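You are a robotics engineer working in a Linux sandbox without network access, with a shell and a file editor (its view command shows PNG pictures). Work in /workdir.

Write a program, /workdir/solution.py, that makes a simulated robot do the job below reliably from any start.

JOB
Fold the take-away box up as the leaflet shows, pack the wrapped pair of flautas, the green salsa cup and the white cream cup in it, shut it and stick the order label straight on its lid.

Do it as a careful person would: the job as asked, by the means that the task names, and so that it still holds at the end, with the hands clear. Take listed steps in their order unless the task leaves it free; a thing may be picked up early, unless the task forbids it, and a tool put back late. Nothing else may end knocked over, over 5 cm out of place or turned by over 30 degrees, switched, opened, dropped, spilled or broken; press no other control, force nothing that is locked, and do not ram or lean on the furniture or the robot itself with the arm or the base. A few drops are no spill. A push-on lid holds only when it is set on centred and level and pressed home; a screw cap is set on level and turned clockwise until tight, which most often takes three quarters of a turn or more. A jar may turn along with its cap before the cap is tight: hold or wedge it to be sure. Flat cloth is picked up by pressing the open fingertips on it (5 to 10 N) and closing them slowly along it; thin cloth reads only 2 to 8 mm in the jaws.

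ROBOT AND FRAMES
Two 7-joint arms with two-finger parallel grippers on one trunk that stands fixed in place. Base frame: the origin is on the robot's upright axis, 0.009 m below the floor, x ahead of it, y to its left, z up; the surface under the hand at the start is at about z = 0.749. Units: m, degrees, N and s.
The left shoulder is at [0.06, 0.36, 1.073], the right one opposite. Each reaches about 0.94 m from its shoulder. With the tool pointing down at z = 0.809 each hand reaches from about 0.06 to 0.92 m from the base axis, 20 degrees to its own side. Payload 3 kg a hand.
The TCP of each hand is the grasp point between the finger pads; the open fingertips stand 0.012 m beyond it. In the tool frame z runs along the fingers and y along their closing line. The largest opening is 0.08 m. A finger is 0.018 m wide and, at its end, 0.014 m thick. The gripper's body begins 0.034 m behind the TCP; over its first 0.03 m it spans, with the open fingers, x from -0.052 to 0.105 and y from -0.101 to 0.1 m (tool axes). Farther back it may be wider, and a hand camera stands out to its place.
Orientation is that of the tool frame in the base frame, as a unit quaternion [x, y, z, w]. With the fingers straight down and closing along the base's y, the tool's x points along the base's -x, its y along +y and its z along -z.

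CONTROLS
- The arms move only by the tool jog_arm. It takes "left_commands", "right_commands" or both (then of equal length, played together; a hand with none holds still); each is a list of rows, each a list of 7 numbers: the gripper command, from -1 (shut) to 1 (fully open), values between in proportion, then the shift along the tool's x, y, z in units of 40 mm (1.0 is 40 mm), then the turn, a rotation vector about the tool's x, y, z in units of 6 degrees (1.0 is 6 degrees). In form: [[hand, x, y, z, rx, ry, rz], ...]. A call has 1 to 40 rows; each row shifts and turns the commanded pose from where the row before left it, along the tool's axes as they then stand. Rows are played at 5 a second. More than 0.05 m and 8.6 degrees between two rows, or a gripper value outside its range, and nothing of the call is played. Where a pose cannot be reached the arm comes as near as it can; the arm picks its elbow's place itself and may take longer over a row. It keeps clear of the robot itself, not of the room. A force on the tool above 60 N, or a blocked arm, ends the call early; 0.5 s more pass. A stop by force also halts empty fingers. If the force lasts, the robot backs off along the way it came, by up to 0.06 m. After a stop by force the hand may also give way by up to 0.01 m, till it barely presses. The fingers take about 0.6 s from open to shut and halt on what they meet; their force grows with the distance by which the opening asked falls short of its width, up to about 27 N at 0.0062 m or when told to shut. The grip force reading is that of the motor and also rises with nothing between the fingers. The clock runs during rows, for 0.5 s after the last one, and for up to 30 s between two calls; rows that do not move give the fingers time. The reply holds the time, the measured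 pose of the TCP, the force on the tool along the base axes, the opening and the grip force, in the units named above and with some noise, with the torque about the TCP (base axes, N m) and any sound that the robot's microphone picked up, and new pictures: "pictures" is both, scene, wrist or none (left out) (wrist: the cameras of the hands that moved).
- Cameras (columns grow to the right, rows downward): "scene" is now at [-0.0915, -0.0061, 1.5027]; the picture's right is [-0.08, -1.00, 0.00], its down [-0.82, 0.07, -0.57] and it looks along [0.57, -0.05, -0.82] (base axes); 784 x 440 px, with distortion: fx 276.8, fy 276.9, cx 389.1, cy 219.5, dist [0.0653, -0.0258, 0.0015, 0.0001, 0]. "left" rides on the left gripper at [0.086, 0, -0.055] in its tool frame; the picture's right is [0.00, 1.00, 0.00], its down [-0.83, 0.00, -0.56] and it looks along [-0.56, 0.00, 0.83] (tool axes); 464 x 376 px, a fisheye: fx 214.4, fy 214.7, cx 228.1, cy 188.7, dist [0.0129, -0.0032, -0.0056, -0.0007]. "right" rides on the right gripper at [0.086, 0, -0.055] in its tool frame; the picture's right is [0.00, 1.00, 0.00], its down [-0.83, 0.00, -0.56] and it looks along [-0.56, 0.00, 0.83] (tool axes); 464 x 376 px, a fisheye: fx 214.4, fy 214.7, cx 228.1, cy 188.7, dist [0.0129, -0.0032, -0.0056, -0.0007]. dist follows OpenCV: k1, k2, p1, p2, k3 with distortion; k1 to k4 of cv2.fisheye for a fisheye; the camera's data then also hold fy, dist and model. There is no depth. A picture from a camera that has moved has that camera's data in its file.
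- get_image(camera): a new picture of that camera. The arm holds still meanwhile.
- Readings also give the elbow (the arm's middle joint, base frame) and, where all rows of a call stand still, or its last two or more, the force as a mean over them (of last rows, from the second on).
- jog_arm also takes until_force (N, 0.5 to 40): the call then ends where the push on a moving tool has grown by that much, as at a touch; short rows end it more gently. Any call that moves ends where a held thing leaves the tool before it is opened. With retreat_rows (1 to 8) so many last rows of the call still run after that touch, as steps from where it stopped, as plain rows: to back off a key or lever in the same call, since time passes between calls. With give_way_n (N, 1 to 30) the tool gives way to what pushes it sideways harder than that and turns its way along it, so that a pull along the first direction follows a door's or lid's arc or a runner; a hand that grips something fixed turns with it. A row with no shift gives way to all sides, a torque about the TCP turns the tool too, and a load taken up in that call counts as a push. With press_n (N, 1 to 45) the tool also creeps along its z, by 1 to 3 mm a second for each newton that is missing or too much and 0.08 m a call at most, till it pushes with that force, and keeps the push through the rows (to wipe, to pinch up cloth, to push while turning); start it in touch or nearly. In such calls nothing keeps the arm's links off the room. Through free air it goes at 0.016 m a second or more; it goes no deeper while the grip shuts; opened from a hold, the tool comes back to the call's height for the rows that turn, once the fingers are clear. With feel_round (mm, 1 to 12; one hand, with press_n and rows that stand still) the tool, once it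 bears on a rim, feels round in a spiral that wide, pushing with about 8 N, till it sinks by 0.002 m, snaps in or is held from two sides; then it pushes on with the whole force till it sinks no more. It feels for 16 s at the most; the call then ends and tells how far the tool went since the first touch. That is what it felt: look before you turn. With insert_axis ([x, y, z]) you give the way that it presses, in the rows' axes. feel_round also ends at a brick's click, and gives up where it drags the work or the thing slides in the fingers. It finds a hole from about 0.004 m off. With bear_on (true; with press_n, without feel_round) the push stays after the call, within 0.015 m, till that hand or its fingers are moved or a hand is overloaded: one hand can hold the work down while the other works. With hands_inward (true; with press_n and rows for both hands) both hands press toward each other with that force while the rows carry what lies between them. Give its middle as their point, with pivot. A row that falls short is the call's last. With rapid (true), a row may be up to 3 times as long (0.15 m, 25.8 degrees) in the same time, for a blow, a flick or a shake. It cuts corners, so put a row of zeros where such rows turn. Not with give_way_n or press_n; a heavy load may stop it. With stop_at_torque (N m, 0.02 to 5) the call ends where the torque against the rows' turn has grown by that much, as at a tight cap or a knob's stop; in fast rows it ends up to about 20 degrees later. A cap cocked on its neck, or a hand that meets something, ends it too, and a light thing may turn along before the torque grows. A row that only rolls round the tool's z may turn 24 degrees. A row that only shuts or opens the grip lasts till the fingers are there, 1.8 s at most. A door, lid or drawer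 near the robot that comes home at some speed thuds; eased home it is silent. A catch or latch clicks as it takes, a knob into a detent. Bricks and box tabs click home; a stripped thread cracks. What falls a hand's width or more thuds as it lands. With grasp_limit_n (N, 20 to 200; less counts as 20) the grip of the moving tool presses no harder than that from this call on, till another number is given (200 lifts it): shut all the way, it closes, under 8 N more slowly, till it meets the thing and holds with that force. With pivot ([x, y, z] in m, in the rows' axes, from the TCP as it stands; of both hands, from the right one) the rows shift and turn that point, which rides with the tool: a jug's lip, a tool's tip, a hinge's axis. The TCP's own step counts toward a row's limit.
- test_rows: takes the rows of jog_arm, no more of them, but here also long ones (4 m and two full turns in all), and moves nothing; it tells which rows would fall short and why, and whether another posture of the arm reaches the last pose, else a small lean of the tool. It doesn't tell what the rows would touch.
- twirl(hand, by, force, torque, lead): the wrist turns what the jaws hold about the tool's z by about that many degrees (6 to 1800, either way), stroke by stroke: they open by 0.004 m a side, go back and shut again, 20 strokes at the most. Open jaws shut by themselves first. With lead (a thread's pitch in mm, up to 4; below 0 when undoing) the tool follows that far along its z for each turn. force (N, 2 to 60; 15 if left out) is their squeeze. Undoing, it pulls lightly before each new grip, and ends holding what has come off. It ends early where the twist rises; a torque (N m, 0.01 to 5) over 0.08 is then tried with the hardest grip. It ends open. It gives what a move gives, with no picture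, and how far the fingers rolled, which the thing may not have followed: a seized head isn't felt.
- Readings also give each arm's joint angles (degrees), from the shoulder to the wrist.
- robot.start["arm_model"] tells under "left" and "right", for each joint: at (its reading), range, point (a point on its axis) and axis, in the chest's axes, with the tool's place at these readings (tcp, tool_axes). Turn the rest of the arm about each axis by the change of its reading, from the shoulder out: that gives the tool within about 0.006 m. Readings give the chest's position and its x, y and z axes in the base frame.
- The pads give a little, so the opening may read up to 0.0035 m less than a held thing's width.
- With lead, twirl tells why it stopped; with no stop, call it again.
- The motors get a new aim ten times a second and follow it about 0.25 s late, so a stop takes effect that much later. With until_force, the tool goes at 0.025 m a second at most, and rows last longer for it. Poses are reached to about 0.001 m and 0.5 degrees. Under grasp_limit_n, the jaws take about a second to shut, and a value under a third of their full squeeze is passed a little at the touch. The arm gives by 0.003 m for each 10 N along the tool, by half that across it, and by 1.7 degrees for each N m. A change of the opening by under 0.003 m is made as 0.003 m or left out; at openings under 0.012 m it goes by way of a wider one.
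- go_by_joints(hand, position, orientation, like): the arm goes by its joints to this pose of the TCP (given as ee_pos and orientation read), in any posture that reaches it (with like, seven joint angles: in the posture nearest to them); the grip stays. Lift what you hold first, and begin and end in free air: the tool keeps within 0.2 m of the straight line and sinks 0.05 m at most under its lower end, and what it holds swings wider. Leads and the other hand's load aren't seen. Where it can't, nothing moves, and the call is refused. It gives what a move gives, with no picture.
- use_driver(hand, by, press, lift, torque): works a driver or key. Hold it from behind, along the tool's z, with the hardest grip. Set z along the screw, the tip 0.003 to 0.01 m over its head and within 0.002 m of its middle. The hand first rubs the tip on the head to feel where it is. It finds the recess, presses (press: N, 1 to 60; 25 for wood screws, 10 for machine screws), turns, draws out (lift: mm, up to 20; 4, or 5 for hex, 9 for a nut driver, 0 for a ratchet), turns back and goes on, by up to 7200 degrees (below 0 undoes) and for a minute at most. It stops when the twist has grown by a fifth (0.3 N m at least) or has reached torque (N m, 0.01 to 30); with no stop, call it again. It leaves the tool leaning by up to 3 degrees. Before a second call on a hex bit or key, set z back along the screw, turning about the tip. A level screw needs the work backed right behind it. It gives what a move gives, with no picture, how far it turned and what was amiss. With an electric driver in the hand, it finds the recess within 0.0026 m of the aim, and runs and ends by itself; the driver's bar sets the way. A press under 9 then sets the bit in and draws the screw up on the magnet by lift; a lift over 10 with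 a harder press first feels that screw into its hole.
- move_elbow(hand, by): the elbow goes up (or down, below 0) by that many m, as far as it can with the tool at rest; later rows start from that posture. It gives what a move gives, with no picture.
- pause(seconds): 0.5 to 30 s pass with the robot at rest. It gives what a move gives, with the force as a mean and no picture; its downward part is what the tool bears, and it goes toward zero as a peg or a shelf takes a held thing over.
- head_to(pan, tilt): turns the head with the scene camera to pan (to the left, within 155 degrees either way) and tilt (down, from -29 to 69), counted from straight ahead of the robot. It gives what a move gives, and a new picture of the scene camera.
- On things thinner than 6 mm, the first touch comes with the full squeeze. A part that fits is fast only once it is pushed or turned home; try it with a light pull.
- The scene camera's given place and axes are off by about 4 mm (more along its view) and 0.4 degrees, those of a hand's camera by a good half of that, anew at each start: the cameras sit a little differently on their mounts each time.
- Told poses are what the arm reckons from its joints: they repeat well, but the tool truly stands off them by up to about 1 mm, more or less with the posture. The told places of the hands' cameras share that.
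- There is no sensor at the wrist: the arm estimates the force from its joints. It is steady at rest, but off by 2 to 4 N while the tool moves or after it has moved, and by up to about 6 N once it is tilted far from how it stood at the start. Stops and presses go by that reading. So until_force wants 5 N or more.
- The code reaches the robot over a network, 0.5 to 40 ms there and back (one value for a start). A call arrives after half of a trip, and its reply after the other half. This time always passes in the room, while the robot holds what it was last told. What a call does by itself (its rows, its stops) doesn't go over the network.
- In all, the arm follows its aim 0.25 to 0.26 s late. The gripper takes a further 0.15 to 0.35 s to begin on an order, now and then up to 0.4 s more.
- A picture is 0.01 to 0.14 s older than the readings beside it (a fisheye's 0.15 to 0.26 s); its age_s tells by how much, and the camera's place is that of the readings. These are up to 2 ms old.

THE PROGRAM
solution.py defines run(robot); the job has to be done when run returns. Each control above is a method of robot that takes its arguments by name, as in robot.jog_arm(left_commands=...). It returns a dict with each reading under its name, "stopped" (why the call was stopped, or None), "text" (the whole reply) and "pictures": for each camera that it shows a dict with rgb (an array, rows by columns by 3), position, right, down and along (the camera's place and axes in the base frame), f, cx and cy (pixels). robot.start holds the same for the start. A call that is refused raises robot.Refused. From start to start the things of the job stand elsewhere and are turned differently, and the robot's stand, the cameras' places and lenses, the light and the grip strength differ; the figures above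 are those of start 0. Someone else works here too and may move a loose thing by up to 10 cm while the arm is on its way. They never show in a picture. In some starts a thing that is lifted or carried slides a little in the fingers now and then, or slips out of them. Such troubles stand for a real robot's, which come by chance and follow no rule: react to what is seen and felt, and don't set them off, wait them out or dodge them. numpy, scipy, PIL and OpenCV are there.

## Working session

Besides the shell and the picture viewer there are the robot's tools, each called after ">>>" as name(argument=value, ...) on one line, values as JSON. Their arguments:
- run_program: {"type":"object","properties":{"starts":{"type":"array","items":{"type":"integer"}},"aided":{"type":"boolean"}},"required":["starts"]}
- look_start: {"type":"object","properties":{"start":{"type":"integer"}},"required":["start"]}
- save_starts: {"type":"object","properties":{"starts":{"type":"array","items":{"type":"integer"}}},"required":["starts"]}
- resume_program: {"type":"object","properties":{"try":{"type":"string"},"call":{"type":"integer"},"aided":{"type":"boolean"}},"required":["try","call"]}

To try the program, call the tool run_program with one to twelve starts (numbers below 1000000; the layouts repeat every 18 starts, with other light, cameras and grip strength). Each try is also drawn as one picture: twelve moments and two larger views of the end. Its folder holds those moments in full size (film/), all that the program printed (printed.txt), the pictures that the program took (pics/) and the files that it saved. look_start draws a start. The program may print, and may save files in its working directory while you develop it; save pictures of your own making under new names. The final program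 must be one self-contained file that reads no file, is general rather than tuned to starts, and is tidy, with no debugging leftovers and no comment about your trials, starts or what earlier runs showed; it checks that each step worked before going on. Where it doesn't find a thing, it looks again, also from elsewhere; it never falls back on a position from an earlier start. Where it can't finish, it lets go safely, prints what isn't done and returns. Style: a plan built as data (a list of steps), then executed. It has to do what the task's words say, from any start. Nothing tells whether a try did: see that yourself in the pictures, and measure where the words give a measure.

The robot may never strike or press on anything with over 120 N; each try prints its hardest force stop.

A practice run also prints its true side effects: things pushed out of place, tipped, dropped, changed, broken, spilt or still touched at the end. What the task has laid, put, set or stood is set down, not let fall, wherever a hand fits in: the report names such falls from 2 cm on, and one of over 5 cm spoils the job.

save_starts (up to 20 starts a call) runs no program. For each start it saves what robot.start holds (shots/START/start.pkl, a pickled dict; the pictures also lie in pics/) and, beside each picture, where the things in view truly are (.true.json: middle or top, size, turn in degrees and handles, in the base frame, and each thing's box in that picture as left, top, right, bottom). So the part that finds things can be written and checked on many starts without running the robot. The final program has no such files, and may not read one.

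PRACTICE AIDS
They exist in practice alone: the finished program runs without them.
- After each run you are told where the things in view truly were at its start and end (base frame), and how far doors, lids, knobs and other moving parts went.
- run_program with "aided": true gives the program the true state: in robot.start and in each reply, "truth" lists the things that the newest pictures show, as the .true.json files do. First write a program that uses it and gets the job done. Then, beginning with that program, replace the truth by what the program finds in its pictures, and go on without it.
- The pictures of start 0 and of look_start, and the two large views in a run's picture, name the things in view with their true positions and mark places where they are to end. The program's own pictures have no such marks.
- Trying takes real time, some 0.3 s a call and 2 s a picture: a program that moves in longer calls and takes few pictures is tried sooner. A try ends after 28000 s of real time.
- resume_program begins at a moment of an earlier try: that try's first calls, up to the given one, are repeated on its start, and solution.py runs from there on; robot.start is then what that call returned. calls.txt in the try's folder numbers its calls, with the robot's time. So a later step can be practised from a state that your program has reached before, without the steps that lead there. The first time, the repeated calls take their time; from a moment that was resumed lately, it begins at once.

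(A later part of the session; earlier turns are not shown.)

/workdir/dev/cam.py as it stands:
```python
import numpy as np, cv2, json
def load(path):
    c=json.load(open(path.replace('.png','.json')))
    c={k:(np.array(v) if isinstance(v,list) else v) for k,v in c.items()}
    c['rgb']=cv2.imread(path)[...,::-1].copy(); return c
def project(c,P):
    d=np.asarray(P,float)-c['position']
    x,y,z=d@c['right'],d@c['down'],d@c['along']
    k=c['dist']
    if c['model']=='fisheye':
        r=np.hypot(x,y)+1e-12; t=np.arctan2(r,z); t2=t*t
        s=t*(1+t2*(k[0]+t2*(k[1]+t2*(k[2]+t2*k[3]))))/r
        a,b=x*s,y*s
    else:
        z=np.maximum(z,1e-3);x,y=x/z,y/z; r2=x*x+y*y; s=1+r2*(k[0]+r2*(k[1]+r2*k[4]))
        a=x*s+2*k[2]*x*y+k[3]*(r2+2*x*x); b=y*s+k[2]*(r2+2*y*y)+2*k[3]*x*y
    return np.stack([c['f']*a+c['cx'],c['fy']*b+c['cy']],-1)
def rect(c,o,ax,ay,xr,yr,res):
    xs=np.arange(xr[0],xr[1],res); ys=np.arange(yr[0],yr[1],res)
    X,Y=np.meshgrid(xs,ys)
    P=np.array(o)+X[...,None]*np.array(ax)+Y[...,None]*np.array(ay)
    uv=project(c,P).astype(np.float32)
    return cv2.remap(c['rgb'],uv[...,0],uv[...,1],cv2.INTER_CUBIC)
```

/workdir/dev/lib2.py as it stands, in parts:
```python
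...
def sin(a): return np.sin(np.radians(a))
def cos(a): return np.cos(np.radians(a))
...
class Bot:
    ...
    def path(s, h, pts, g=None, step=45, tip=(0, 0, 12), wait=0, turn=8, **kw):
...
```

View /workdir/tmp/layouts.png

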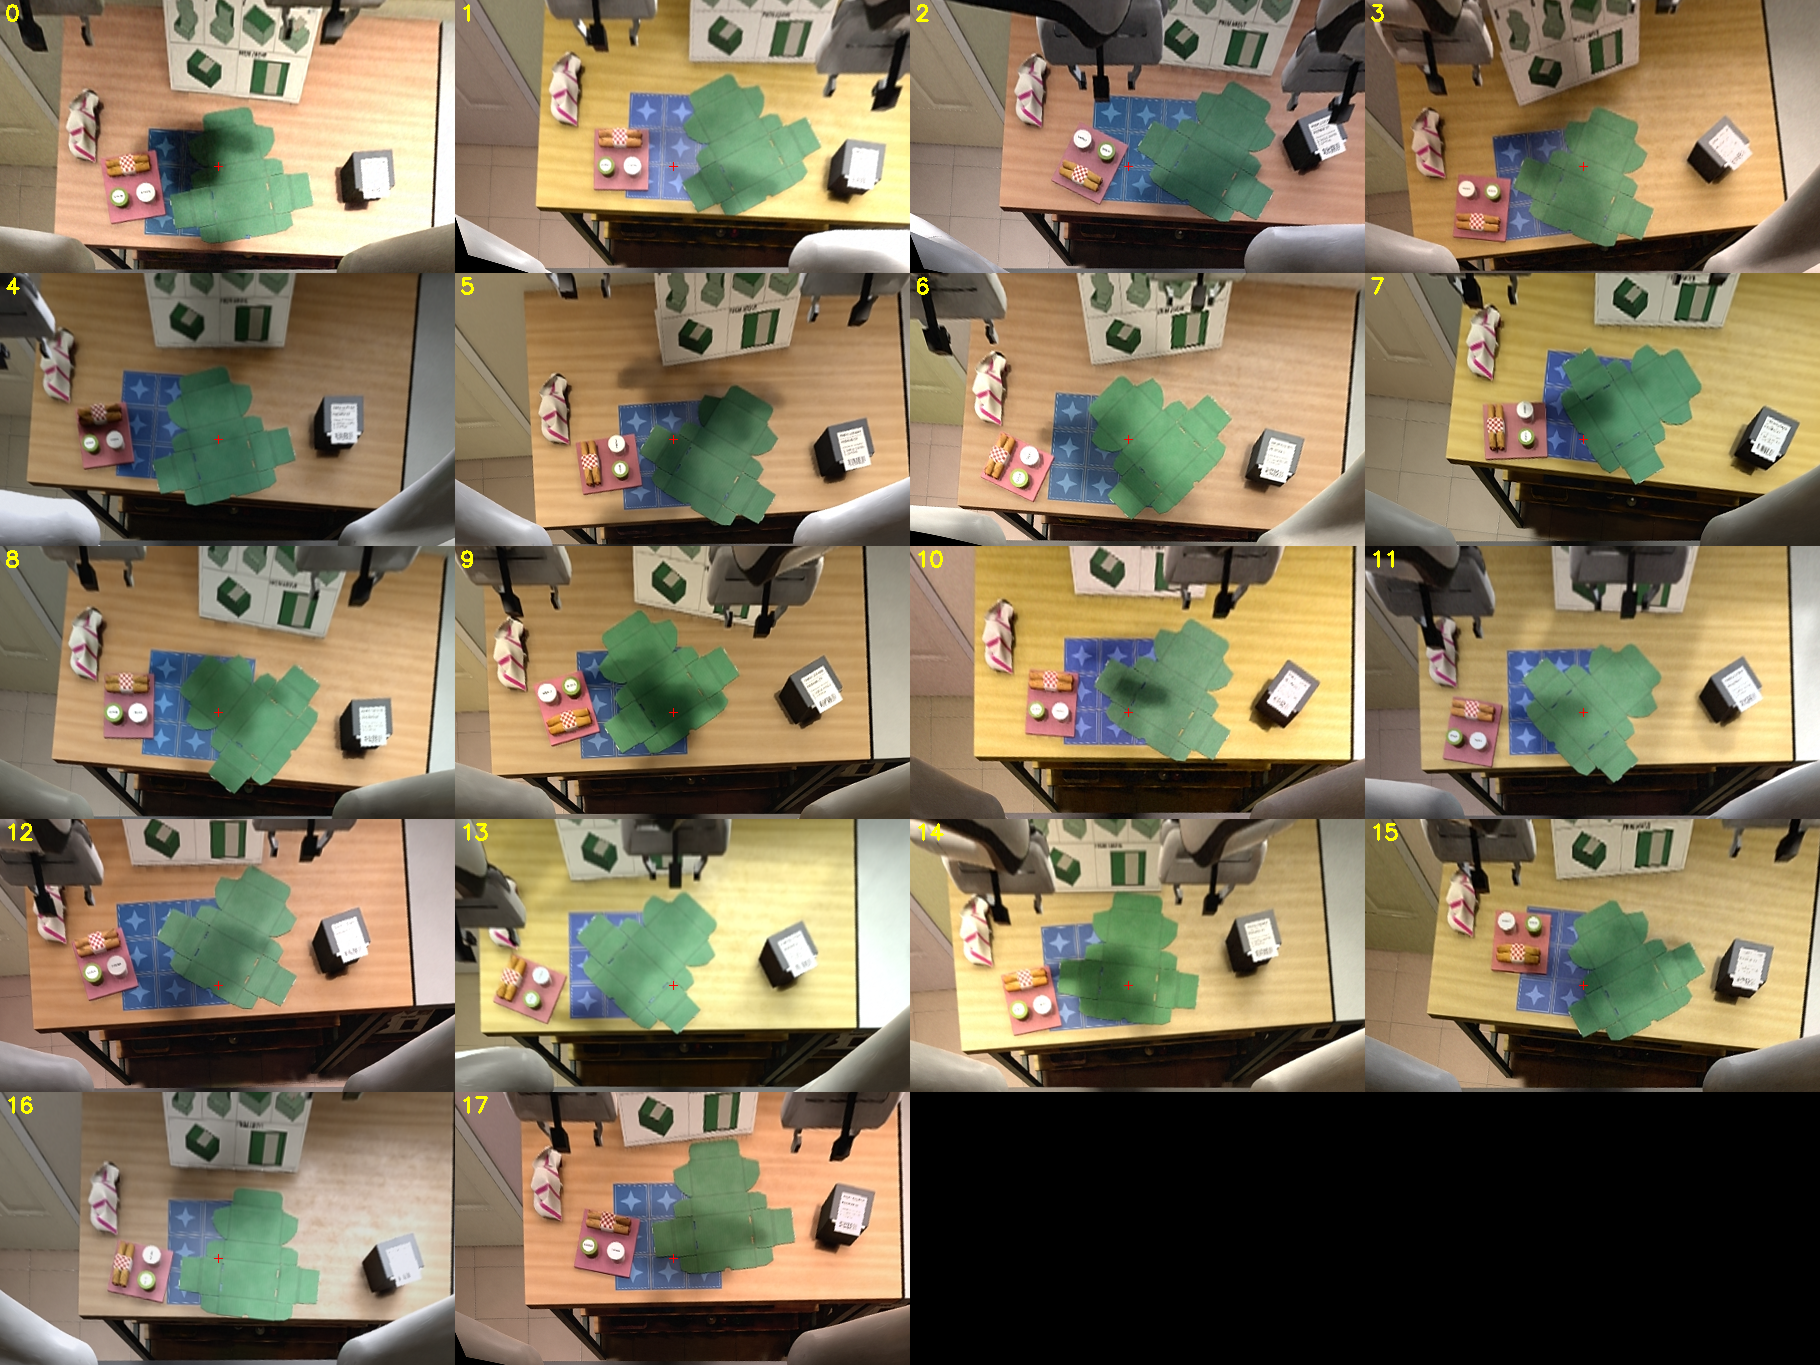

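```bash
cd /workdir; for r in 011 012 015 016; do echo == $r; cut -c1-190 runs/${r}_*/log.txt | tail -42; done; ls runs/012_start14
```

```text
== 011
t2.1 L [ 40. 200. 100.] -> [ 40.3 199.3  99.8] e0.1 FL [ 2.9 -0.3  2.2] FR [-0.1 -1.2  0.5] 
t4.9 R [-87.5 -50.   30. ] -> [-88.2 -49.8  30.2] e0.3 FL [2.7 0.4 1.2] FR [-0.1 -0.9  1.3] 
t7.6 R [-87.5 -50.   -8. ] -> [-86.6 -49.2   1.6] e0.6 FL [2.8 0.1 1.2] FR [-2.8 -5.1 22.8] 
       box [0. 0. 1.] -97.0
t9.7 R [-87.5 -50.   -8. ] -> [-86.  -48.7   1.6] e0.7 FL [2.8 0.  1.2] FR [-2.3 -3.7 23.4] 
       box [2.  0.2 1. ] -97.0
0.0717 10.1 [-0.04, 0.08, 0.08]
t11.0 R [-38.5 -50.   -7. ] -> [-37.3 -48.8   2.4] e1.4 FL [2.8 0.1 1.2] FR [-2.7 -2.3 18.2] 
       box [1.9 1.2 1. ] -97.0 FW=3.9
0.0715 9.5 [-0.23, -0.73, -0.08]
t12.2 R [-38.5 -50.   -7. ] -> [-36.9 -49.    1.9] e1.7 FL [2.8 0.  1.2] FR [-2.7 -2.8 18.5] 
       box [1.9 1.2 1. ] -97.0 FW=8.4
0.0713 8.7 [-0.25, -0.62, 0.13]
t13.5 R [-38.5 -50.   -7. ] -> [-37.  -48.9   1.3] e2.0 FL [2.9 0.1 1.4] FR [-2.1 -2.1 16.4] 
       box [1.9 1.2 1. ] -97.0 FW=14.3
0.0711 6.6 [-0.29, -0.79, -0.03]
t15.0 R [-38.5 -50.   -7. ] -> [-37.3 -48.9   0.8] e1.3 FL [2.9 0.3 1. ] FR [-1.8  0.2 16.3] 
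       box [3.9 1.4 1. ] -96.0 FW=0.9
0.0656 0.0 [-0.42, -0.67, 0.02]
t16.3 R [-38.5 -50.   -7. ] -> [-37.  -48.9   0.3] e1.1 FL [2.8 0.2 1. ] FR [-3.7 -0.5 16.1] 
       box [3.9 1.4 1. ] -96.0 FW=0.9
0.0651 0.0 [-0.41, -0.51, 0.01]
t17.9 R [-38.5 -50.    5. ] -> [-39.6 -49.9   5.1] e0.2 FL [3.2 0.  0.3] FR [-1.7 -0.7  1.4] 
       box [7.  0.8 1. ] -96.0 FW=0.9
t18.8 R [-58.5 -50.   60. ] -> [-59.2 -50.2  60.4] e0.3 FL [3.3 0.5 0.9] FR [-1.7 -0.1  0.3] 
       box [7.  0.8 1. ] -96.0 FW=0.9
== 012
t3.4 L [-140.   80.   30.] -> [-139.6   79.2   29.8] e0.2 FL [-0.3  0.3  2.9] FR [-0.3 -2.1  1.1] 
t6.2 R [-87.5 -70.   30. ] -> [-88.1 -70.1  29.8] e0.3 FL [-0.6  0.9  2.5] FR [ 0.9 -0.2  0.3] 
t8.9 R [-87.5 -70.   -9. ] -> [-87.4 -69.6   1.4] e0.3 FL [-0.2  1.3  2.6] FR [-5.5 -6.7 28.7] 
t11.0 R [-87.5 -70.   -9. ] -> [-87.2 -69.    1.6] e0.4 FL [-0.3  1.2  3. ] FR [-5.  -5.3 28.8] 
       box [0.9 1.1 1. ] -97.0
0.0717 9.8 [-0.31, 0.27, -0.05]
t13.1 R [-38.5 -70.   -9. ] -> [-37.8 -68.6   1.3] e2.1 FL [-0.1  1.2  3.4] FR [-7.3 -3.1 21.8] 
       box [1.9 1.2 1. ] -97.0 FW=12.6
0.0711 6.9 [-0.4, -0.97, -0.25]
t15.3 L [-121.    80.     8.3] -> [-121.6   79.9    8.8] e0.2 FL [-0.9  2.   2.5] FR [-8.4 -3.2 21.9] 
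       box [0. 0. 1.] -97.0 FW=12.6
t17.2 L [-116.3   80.    10.9] -> [-119.4   79.5   10.2] e10.0 FL [-2.3  3.1 -0.9] FR [-5.4 -1.9 22.2] 
   RESYNC [67.6, 33.8, -22.2, 157.9, 0.6, -32.6, 46.3]
       box [1.  0.1 1. ] -97.0 FW=12.9
t18.9 R [-38.5 -70.   -9. ] -> [-37.9 -68.7   2. ] e2.1 FL [0.7 1.  1.6] FR [-8.6 -4.  24.9] 
       box [5.  0.6 1. ] -97.0
== 015
t1.1 R [   0. -200.  150.] -> [  -0.5 -200.4  150.6] e0.2 FL [-0.3 -0.1  0.1] FR [-0.9  0.6  0. ] 
t4.2 L [ 0. 20. 15.] -> [-0.1 19.5 14.6] e0.2 FL [3.6 1.5 2.4] FR [-0.8 -0.2  0.2] 
t5.6 L [ 0. 20. -4.] -> [ 0.5 20.   7.6] e0.4 FL [-7.4  3.  34.4] FR [-0.6 -0.8 -0.4] 
t7.0 R [   0. -235.   10.] -> [  -0.6 -235.3   10.6] e0.2 FL [-7.1  3.1 33.8] FR [0.1 2.  1.1] 
t8.5 R [   0.  -233.    -0.3] -> [  -0.4 -233.4    0.4] e0.2 FL [-6.8  3.  34. ] FR [-0.3  0.2  2.9] 
t9.8 R [   0.  -222.    -0.3] -> [  -0.4 -226.8    0.7] e0.6 FL [-6.   5.9 33.4] FR [  2.9 -14.6   1. ] 
       box [0.9 1.1 1. ] -97.0
t11.2 R [   0.  -221.8    4.3] -> [  -0.1 -226.9    4.3] e0.4 FL [-6.1  6.1 33.5] FR [  1.8 -13.7   0.8] 
       box [0.8 2.1 1. ] -97.0 ROW=1.2
t12.7 R [   0.  -221.5   10.8] -> [  -0.3 -225.9   11.3] e0.6 FL [-6.2  6.6 33.2] FR [  0.5 -11.7   1.5] 
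       box [0.8 2.1 1. ] -97.0 RIW=4.8 RWT=4.6
t14.2 R [   0.  -220.8   17.2] -> [  -0.4 -224.7   17.6] e0.6 FL [-6.   6.3 33. ] FR [-2.1 -9.8  2.5] 
       box [0.8 2.1 1. ] -97.0 RIW=7.7 RWT=7.6
t15.7 R [   0.  -219.4   25.7] -> [   0.  -221.8   27.1] e0.4 FL [-6.   6.2 33.2] FR [ 1.8 -6.2  1.6] 
       box [0.8 2.1 1. ] -97.0 RIW=11.7 RWT=11.8
t17.2 R [   0.  -217.4   34.1] -> [  -0.3 -219.6   35.3] e0.4 FL [-6.   6.4 33.1] FR [ 1.1 -6.   0.6] 
       box [0.8 2.1 1. ] -97.0 RIW=11.8 ROW=3.8 RWT=12.1
t18.8 R [   0.  -214.9   42.3] -> [  -0.1 -216.2   43.5] e0.3 FL [-5.9  6.3 33.1] FR [ 0.4 -5.   1.1] 
       box [0.8 2.1 1. ] -97.0 RIW=13.6 ROW=6.1 RWT=13.9
t20.5 R [   0.  -210.9   52.3] -> [  -0.4 -212.3   54.4] e0.3 FL [-5.8  6.2 33. ] FR [ 1.8 -3.4  0.8] 
       box [0.8 2.1 1. ] -97.0 RIW=12.9 ROW=11.6 RWT=13.6
t22.2 R [   0. -206.   62.] -> [  -0.5 -207.1   63.7] e0.4 FL [-5.9  6.3 33.2] FR [ 0.  -2.8  0.1] 
       box [0.8 2.1 1. ] -97.0 RIW=13.9 ROW=15.3 RWT=14.8
t24.7 R [   0.  -193.9   79.7] -> [  -0.8 -193.9   80.4] e0.2 FL [-5.7  6.1 33.1] FR [ 0.1 -1.7 -0.3] 
       box [0.8 2.1 1. ] -97.0 RIW=-1.1 ROW=1.8 RWT=1.7
== 016
t20.5 R [   0.  -204.1   53.7] -> [  -0.4 -204.2   53.6] e0.4 FL [-5.8  6.2 33. ] FR [ 0.2 -3.3  1.6] 
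       box [-0.2  0.1  1. ] -97.0 RIW=18 RWT=34.4
t22.2 R [   0.  -193.4   66.2] -> [  -0.6 -192.3   66.3] e0.4 FL [-5.7  6.1 33. ] FR [-2.2 -2.3  0.9] 
       box [-0.2  0.1  1. ] -97.0 RIW=17.7 ROW=4.7 RWT=41.9
t23.9 R [   0.  -179.3   80.3] -> [  -0.3 -178.3   80.2] e0.4 FL [-5.7  6.  33.1] FR [-0.8  0.1 -0.3] 
       box [-0.2  0.1  1. ] -97.0 RIW=3.8 RWT=16.2
calls.txt
film
film.png
log.txt
pics
printed.txt
solution.py
```

```bash
cd /workdir; for r in 017 018; do echo == $r; grep -v '^t' runs/${r}_*/log.txt | cut -c1-120 | tail -60; done; ls runs/*/pics | grep -c png; ls runs/004_start14/pics runs/014_start17/pics; cat dev/mont.py
```

```text
== 017
       box [-0.2  0.1  1. ] -97.0 RIW=4.1 RWT=16.2
       box [-0.2  0.1  1. ] -97.0 RIW=11.1 RWT=29.3
       box [-0.2  0.1  1. ] -97.0 RIW=16.5 ROW=3 RWT=42.4
       box [-0.2  0.1  1. ] -97.0 RIW=14.8 ROW=20.7 RWT=41.5
       box [-0.2  0.1  1. ] -97.0 RIW=7.5 ROW=9.3 RWT=23.7
       box [-0.2  0.1  1. ] -97.0 RIW=10.4 ROW=42.5 RWT=32.4
       box [-0.2  0.1  1. ] -97.0 RIW=6.6 ROW=19.4 RWT=21.3
       box [-0.2  0.1  1. ] -97.0 RIW=9.4 ROW=61.9 RWT=30.1
       box [-0.2  0.1  1. ] -97.0 RIW=6.2 ROW=28.7 RWT=20.5
   RESYNC [9.4, 15.7, 21.7, 139.4, 19.8, 18.0, 18.0]
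       box [-0.2  0.1  1. ] -97.0 RIW=9.2 ROW=63.2 RWT=29.9
   RESYNC [9.3, 15.7, 21.8, 139.4, 19.9, 17.9, 17.9]
       box [-0.2  0.1  1. ] -97.0 RIW=9.2 ROW=63 RWT=29.9
   RESYNC [9.3, 16.0, 22.0, 139.3, 20.3, 17.8, 17.8]
       box [-0.2  0.1  1. ] -97.0 RIW=6.9 ROW=67.3 RWT=24.5
   RESYNC [9.2, 16.0, 22.1, 139.3, 20.4, 17.7, 17.6]
       box [-0.2  0.1  1. ] -97.0 RIW=6.9 ROW=67.2 RWT=24.5
       box [-0.1 -0.9  1. ] -97.0 RIW=6.9 ROW=67.2 RWT=24.5
       box [-0.1 -0.9  1. ] -97.0 RIW=6.9 ROW=67.2 RWT=24.5
== 018
       box [-0.1 -0.9  1. ] -97.0 RIW=6.3 ROW=36.5 RWT=20.6
       box [-0.1 -0.9  1. ] -97.0 RIW=6.3 ROW=36.5 RWT=20.6
   RESYNC [13.0, 32.2, 21.1, 125.3, 65.2, 22.9, 52.7]
       box [-0.2  0.1  1. ] -97.0 RIW=9.2 ROW=86.1 RWT=29.2
       box [-0.2  0.1  1. ] -97.0 RIW=6.3 ROW=42 RWT=20.6
       box [-0.2  0.1  1. ] -97.0 RIW=8.4 ROW=87.1 RWT=27.7
       box [-0.2  0.1  1. ] -97.0 RIW=6.3 ROW=44.9 RWT=20.6
       box [-0.2  0.1  1. ] -97.0 RIW=8.1 ROW=87.4 RWT=27.2
       box [0.8 0.2 1. ] -97.0 RIW=6.3 ROW=49.1 RWT=20.7
       box [0.8 0.2 1. ] -97.0 RIW=13.6 ROW=61.1 RWT=125.4
       box [0.8 0.2 1. ] -97.0 RIW=6.4 ROW=49.7 RWT=65.7
       box [0.8 0.2 1. ] -97.0 RIW=12.1 ROW=51.3 RWT=130.4
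       box [0.8 0.2 1. ] -97.0 RIW=3.9 ROW=22.9 RWT=49.4
       box [0.8 0.2 1. ] -97.0 RIW=6.5 ROW=31.1 RWT=81.6
       box [0.8 0.2 1. ] -97.0 RIW=6.5 ROW=31.1 RWT=81.6
       box [0.8 0.2 1. ] -97.0 RIW=4.7 ROW=26.5 RWT=57.5
       box [0.8 0.2 1. ] -97.0 RIW=4.7 ROW=26.6 RWT=57.5
       box [0.8 0.2 1. ] -97.0 RIW=4.7 ROW=26.6 RWT=57.5
79
runs/004_start14/pics:
000_left.json
000_left.png
000_right.json
000_right.png
000_scene.json
000_scene.png
002_right.json
002_right.png
005_right.json
005_right.png
005_scene.json
005_scene.png
028_left.json
028_left.png
028_scene.json
028_scene.png

runs/014_start17/pics:
000_left.json
000_left.png
000_right.json
000_right.png
000_scene.json
000_scene.png
002_right.json
002_right.png
007_right.json
007_right.png
014_right.json
014_right.png
import sys, cv2, numpy as np
def mont(files, out, cols=2, sc=1.0):
    ims=[]
    for f in files:
        im=cv2.imread(f)
        if 'scene' not in f and 'film' not in f: im=im[::-1,::-1].copy()
        im=cv2.resize(im,None,fx=sc,fy=sc,interpolation=cv2.INTER_CUBIC)
        cv2.putText(im,f.split('/')[-1],(5,18),0,0.6,(0,255,255),2)
        ims.append(im)
    h=max(i.shape[0] for i in ims); w=max(i.shape[1] for i in ims)
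    rows=-(-len(ims)//cols)
    g=np.zeros((rows*h,cols*w,3),np.uint8)
    for k,im in enumerate(ims): g[k//cols*h:k//cols*h+im.shape[0],k%cols*w:k%cols*w+im.shape[1]]=im
    cv2.imwrite(out,g)
if __name__=='__main__':
    mont(sys.argv[3:],'/workdir/tmp/m.png',int(sys.argv[1]),float(sys.argv[2]))
```

```bash
cd /workdir; python dev/mont.py 3 1.2 runs/002_start4/pics/00[1235]_right.png runs/002_start4/pics/00[67]_right.png
```

```text
(no output)
```

View /workdir/tmp/m.png

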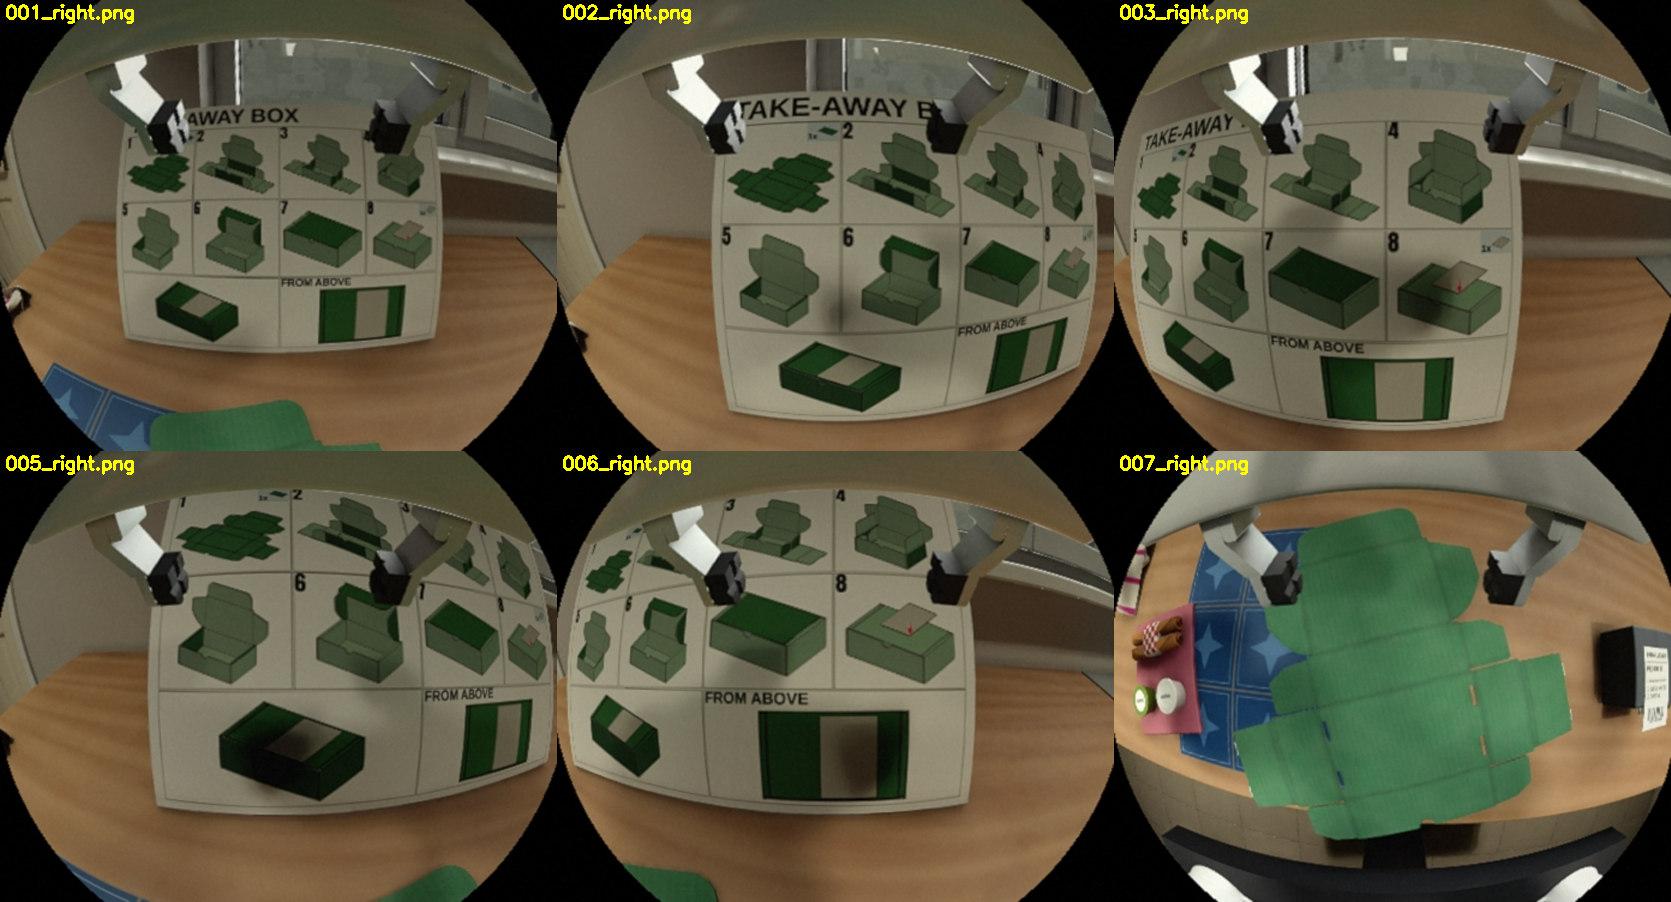

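```bash
cd /workdir; python dev/mont.py 2 1.7 runs/002_start4/pics/01[1345]_right.png
```

```text
(no output)
```

View /workdir/tmp/m.png

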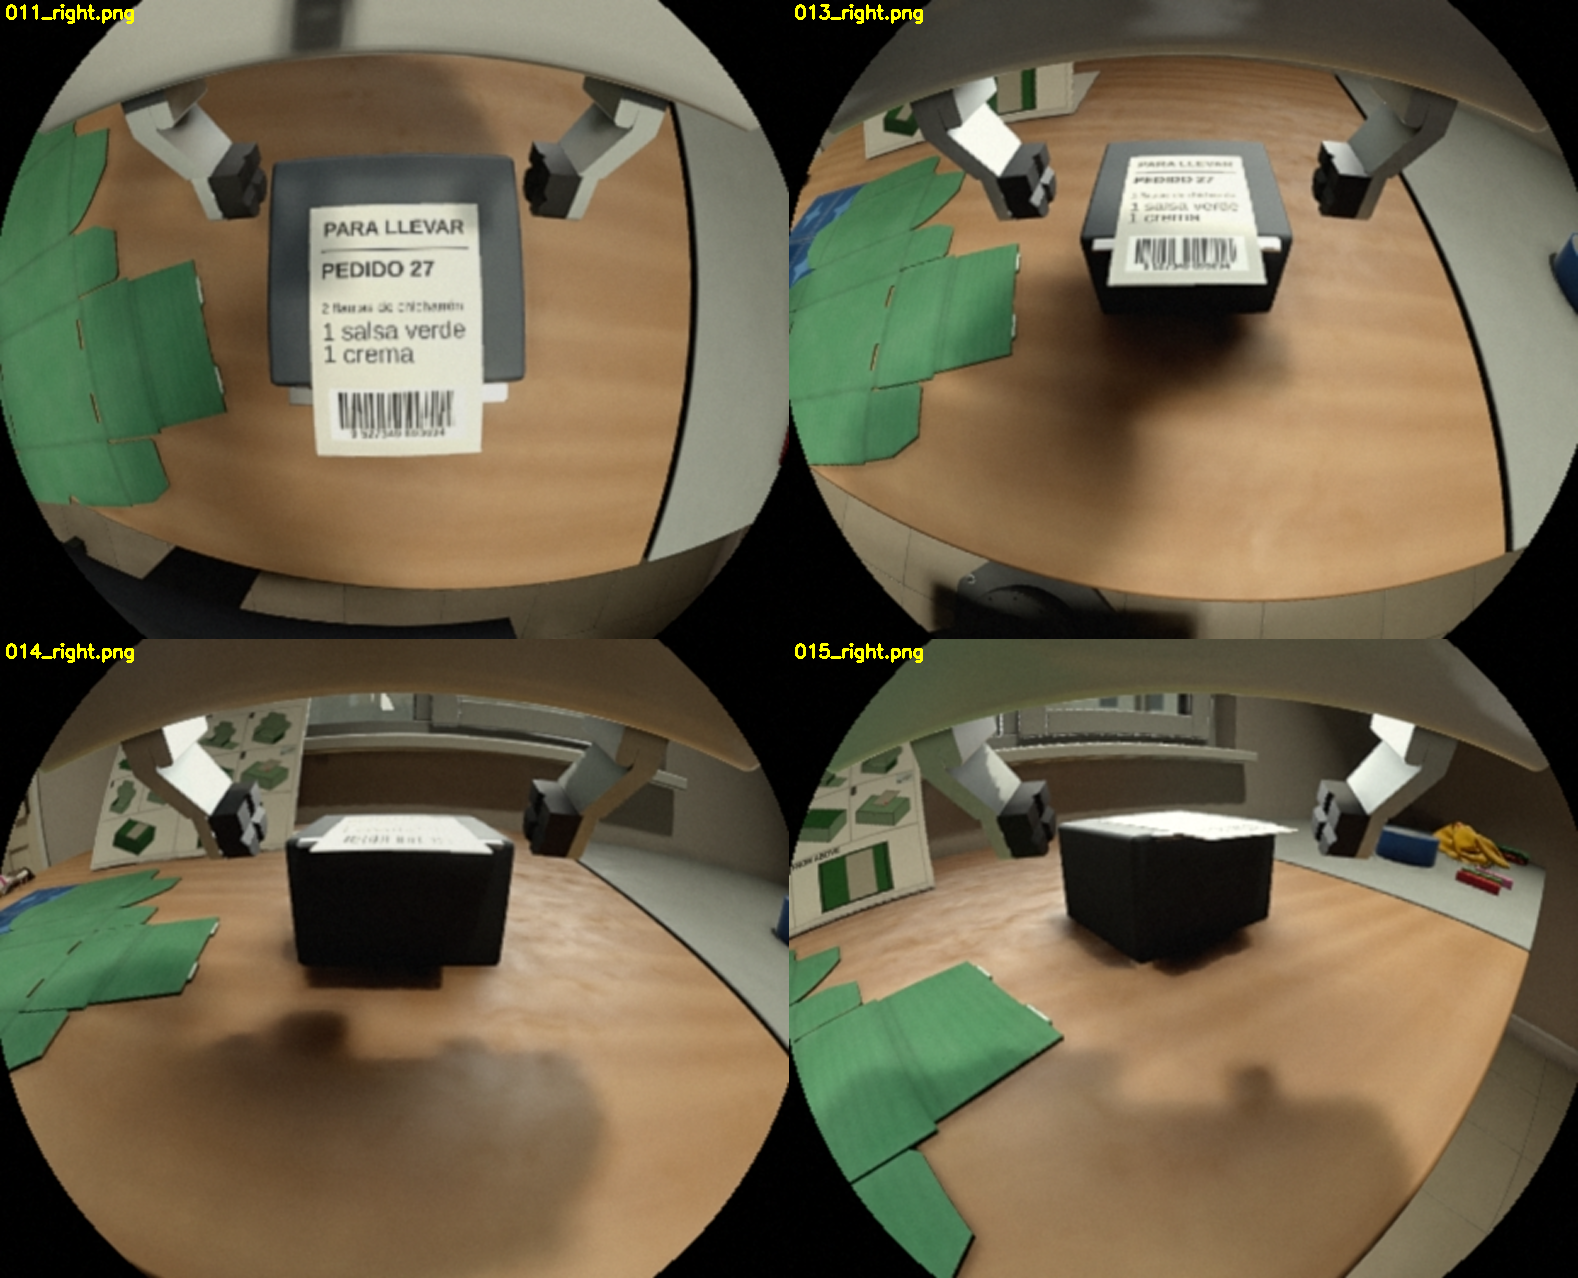

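```bash
cd /workdir; python dev/mont.py 2 1.5 runs/004_start14/pics/00[25]_right.png runs/004_start14/pics/005_scene.png runs/004_start14/pics/028_scene.png; python - <<'E'
import cv2
im=cv2.imread('/workdir/tmp/m.png'); print(im.shape); cv2.imwrite('/workdir/tmp/m.png',cv2.resize(im,None,fx=.7,fy=.7,interpolation=cv2.INTER_AREA))
E
```

```text
(1320, 2352, 3)
```

View /workdir/tmp/m.png

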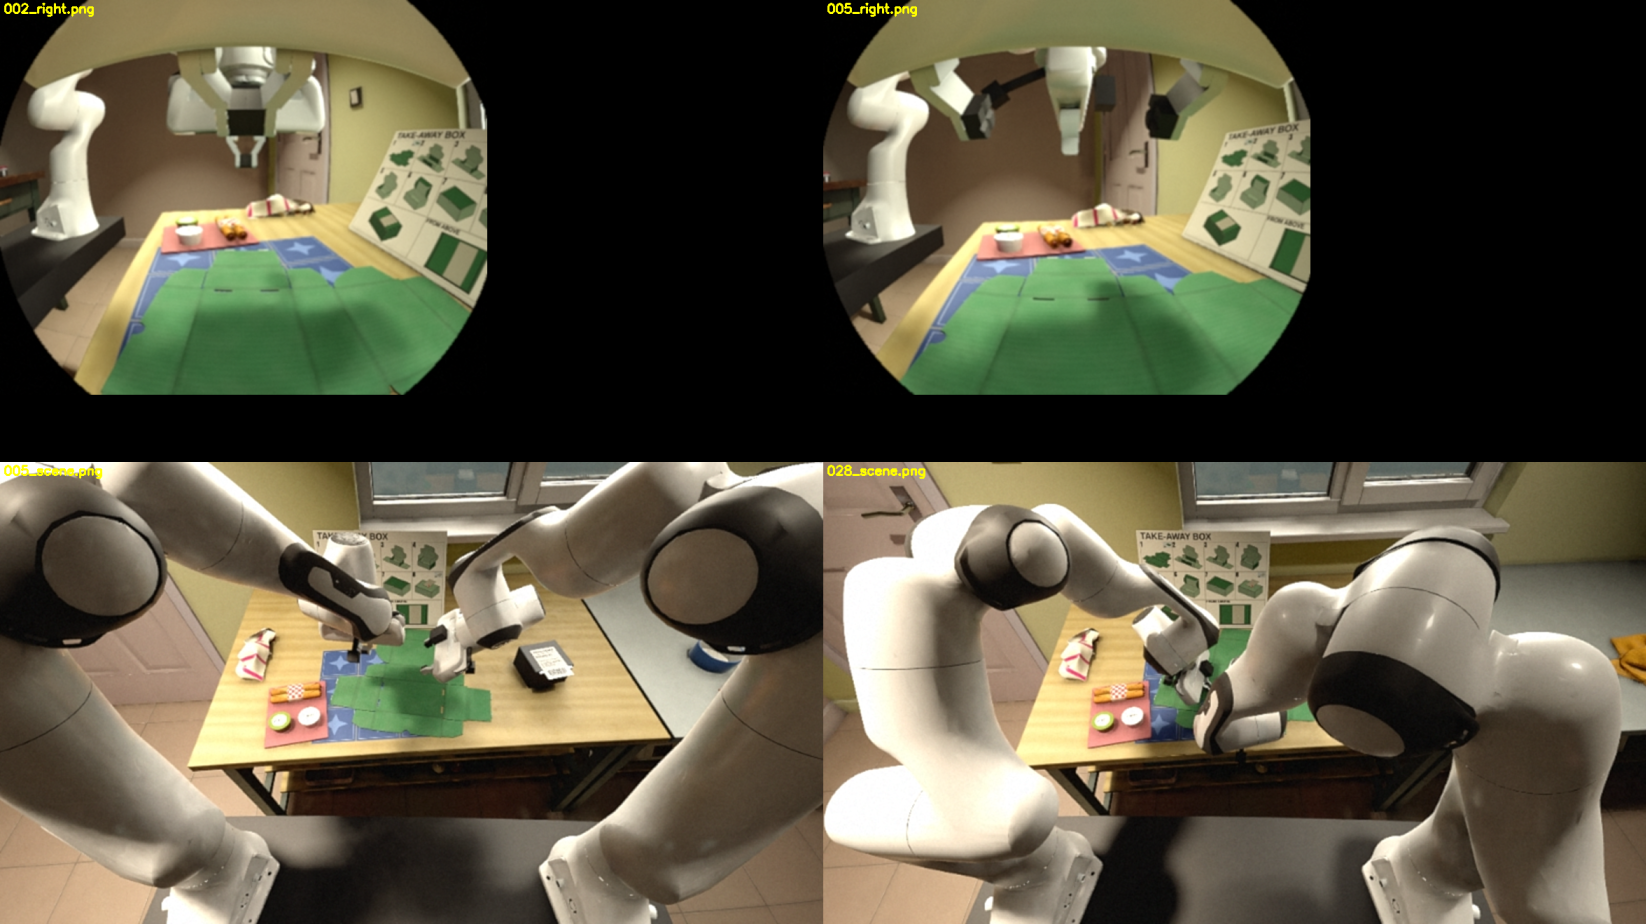

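```bash
cd /workdir; cat > dev/r3.py <<'E'
import sys; sys.path.insert(0,'dev')
from cam import *
a=np.radians(13.9); U=np.array([np.cos(a),np.sin(a),0]); V=np.array([-np.sin(a),np.cos(a),0])
c=load('runs/002_start4/pics/010_right.png'); res=0.00025; xr=(0.06,0.17); yr=(-0.31,-0.05)
im=rect(c,[0.425,-0.015,0.7473],-V,-U,xr,yr,res)
im=np.clip(im.astype(float)*1.3,0,255).astype(np.uint8)
for x in np.arange(xr[0],xr[1],0.01):
    px=int(round((x-xr[0])/res))
    if px<im.shape[1]: im[::4,px]=255; cv2.putText(im,str(int(round(x*1000))),(px+2,12),0,0.4,(255,255,0))
for y in np.arange(-0.31,-0.05,0.01):
    px=int(round((y-yr[0])/res))
    if 0<=px<im.shape[0]: im[px,::4]=255; cv2.putText(im,str(int(round(-y*1000))),(2,px-2),0,0.4,(255,255,0))
cv2.imwrite('tmp/m.png',im[...,::-1])
E
python dev/r3.py
```

```text
(no output)
```

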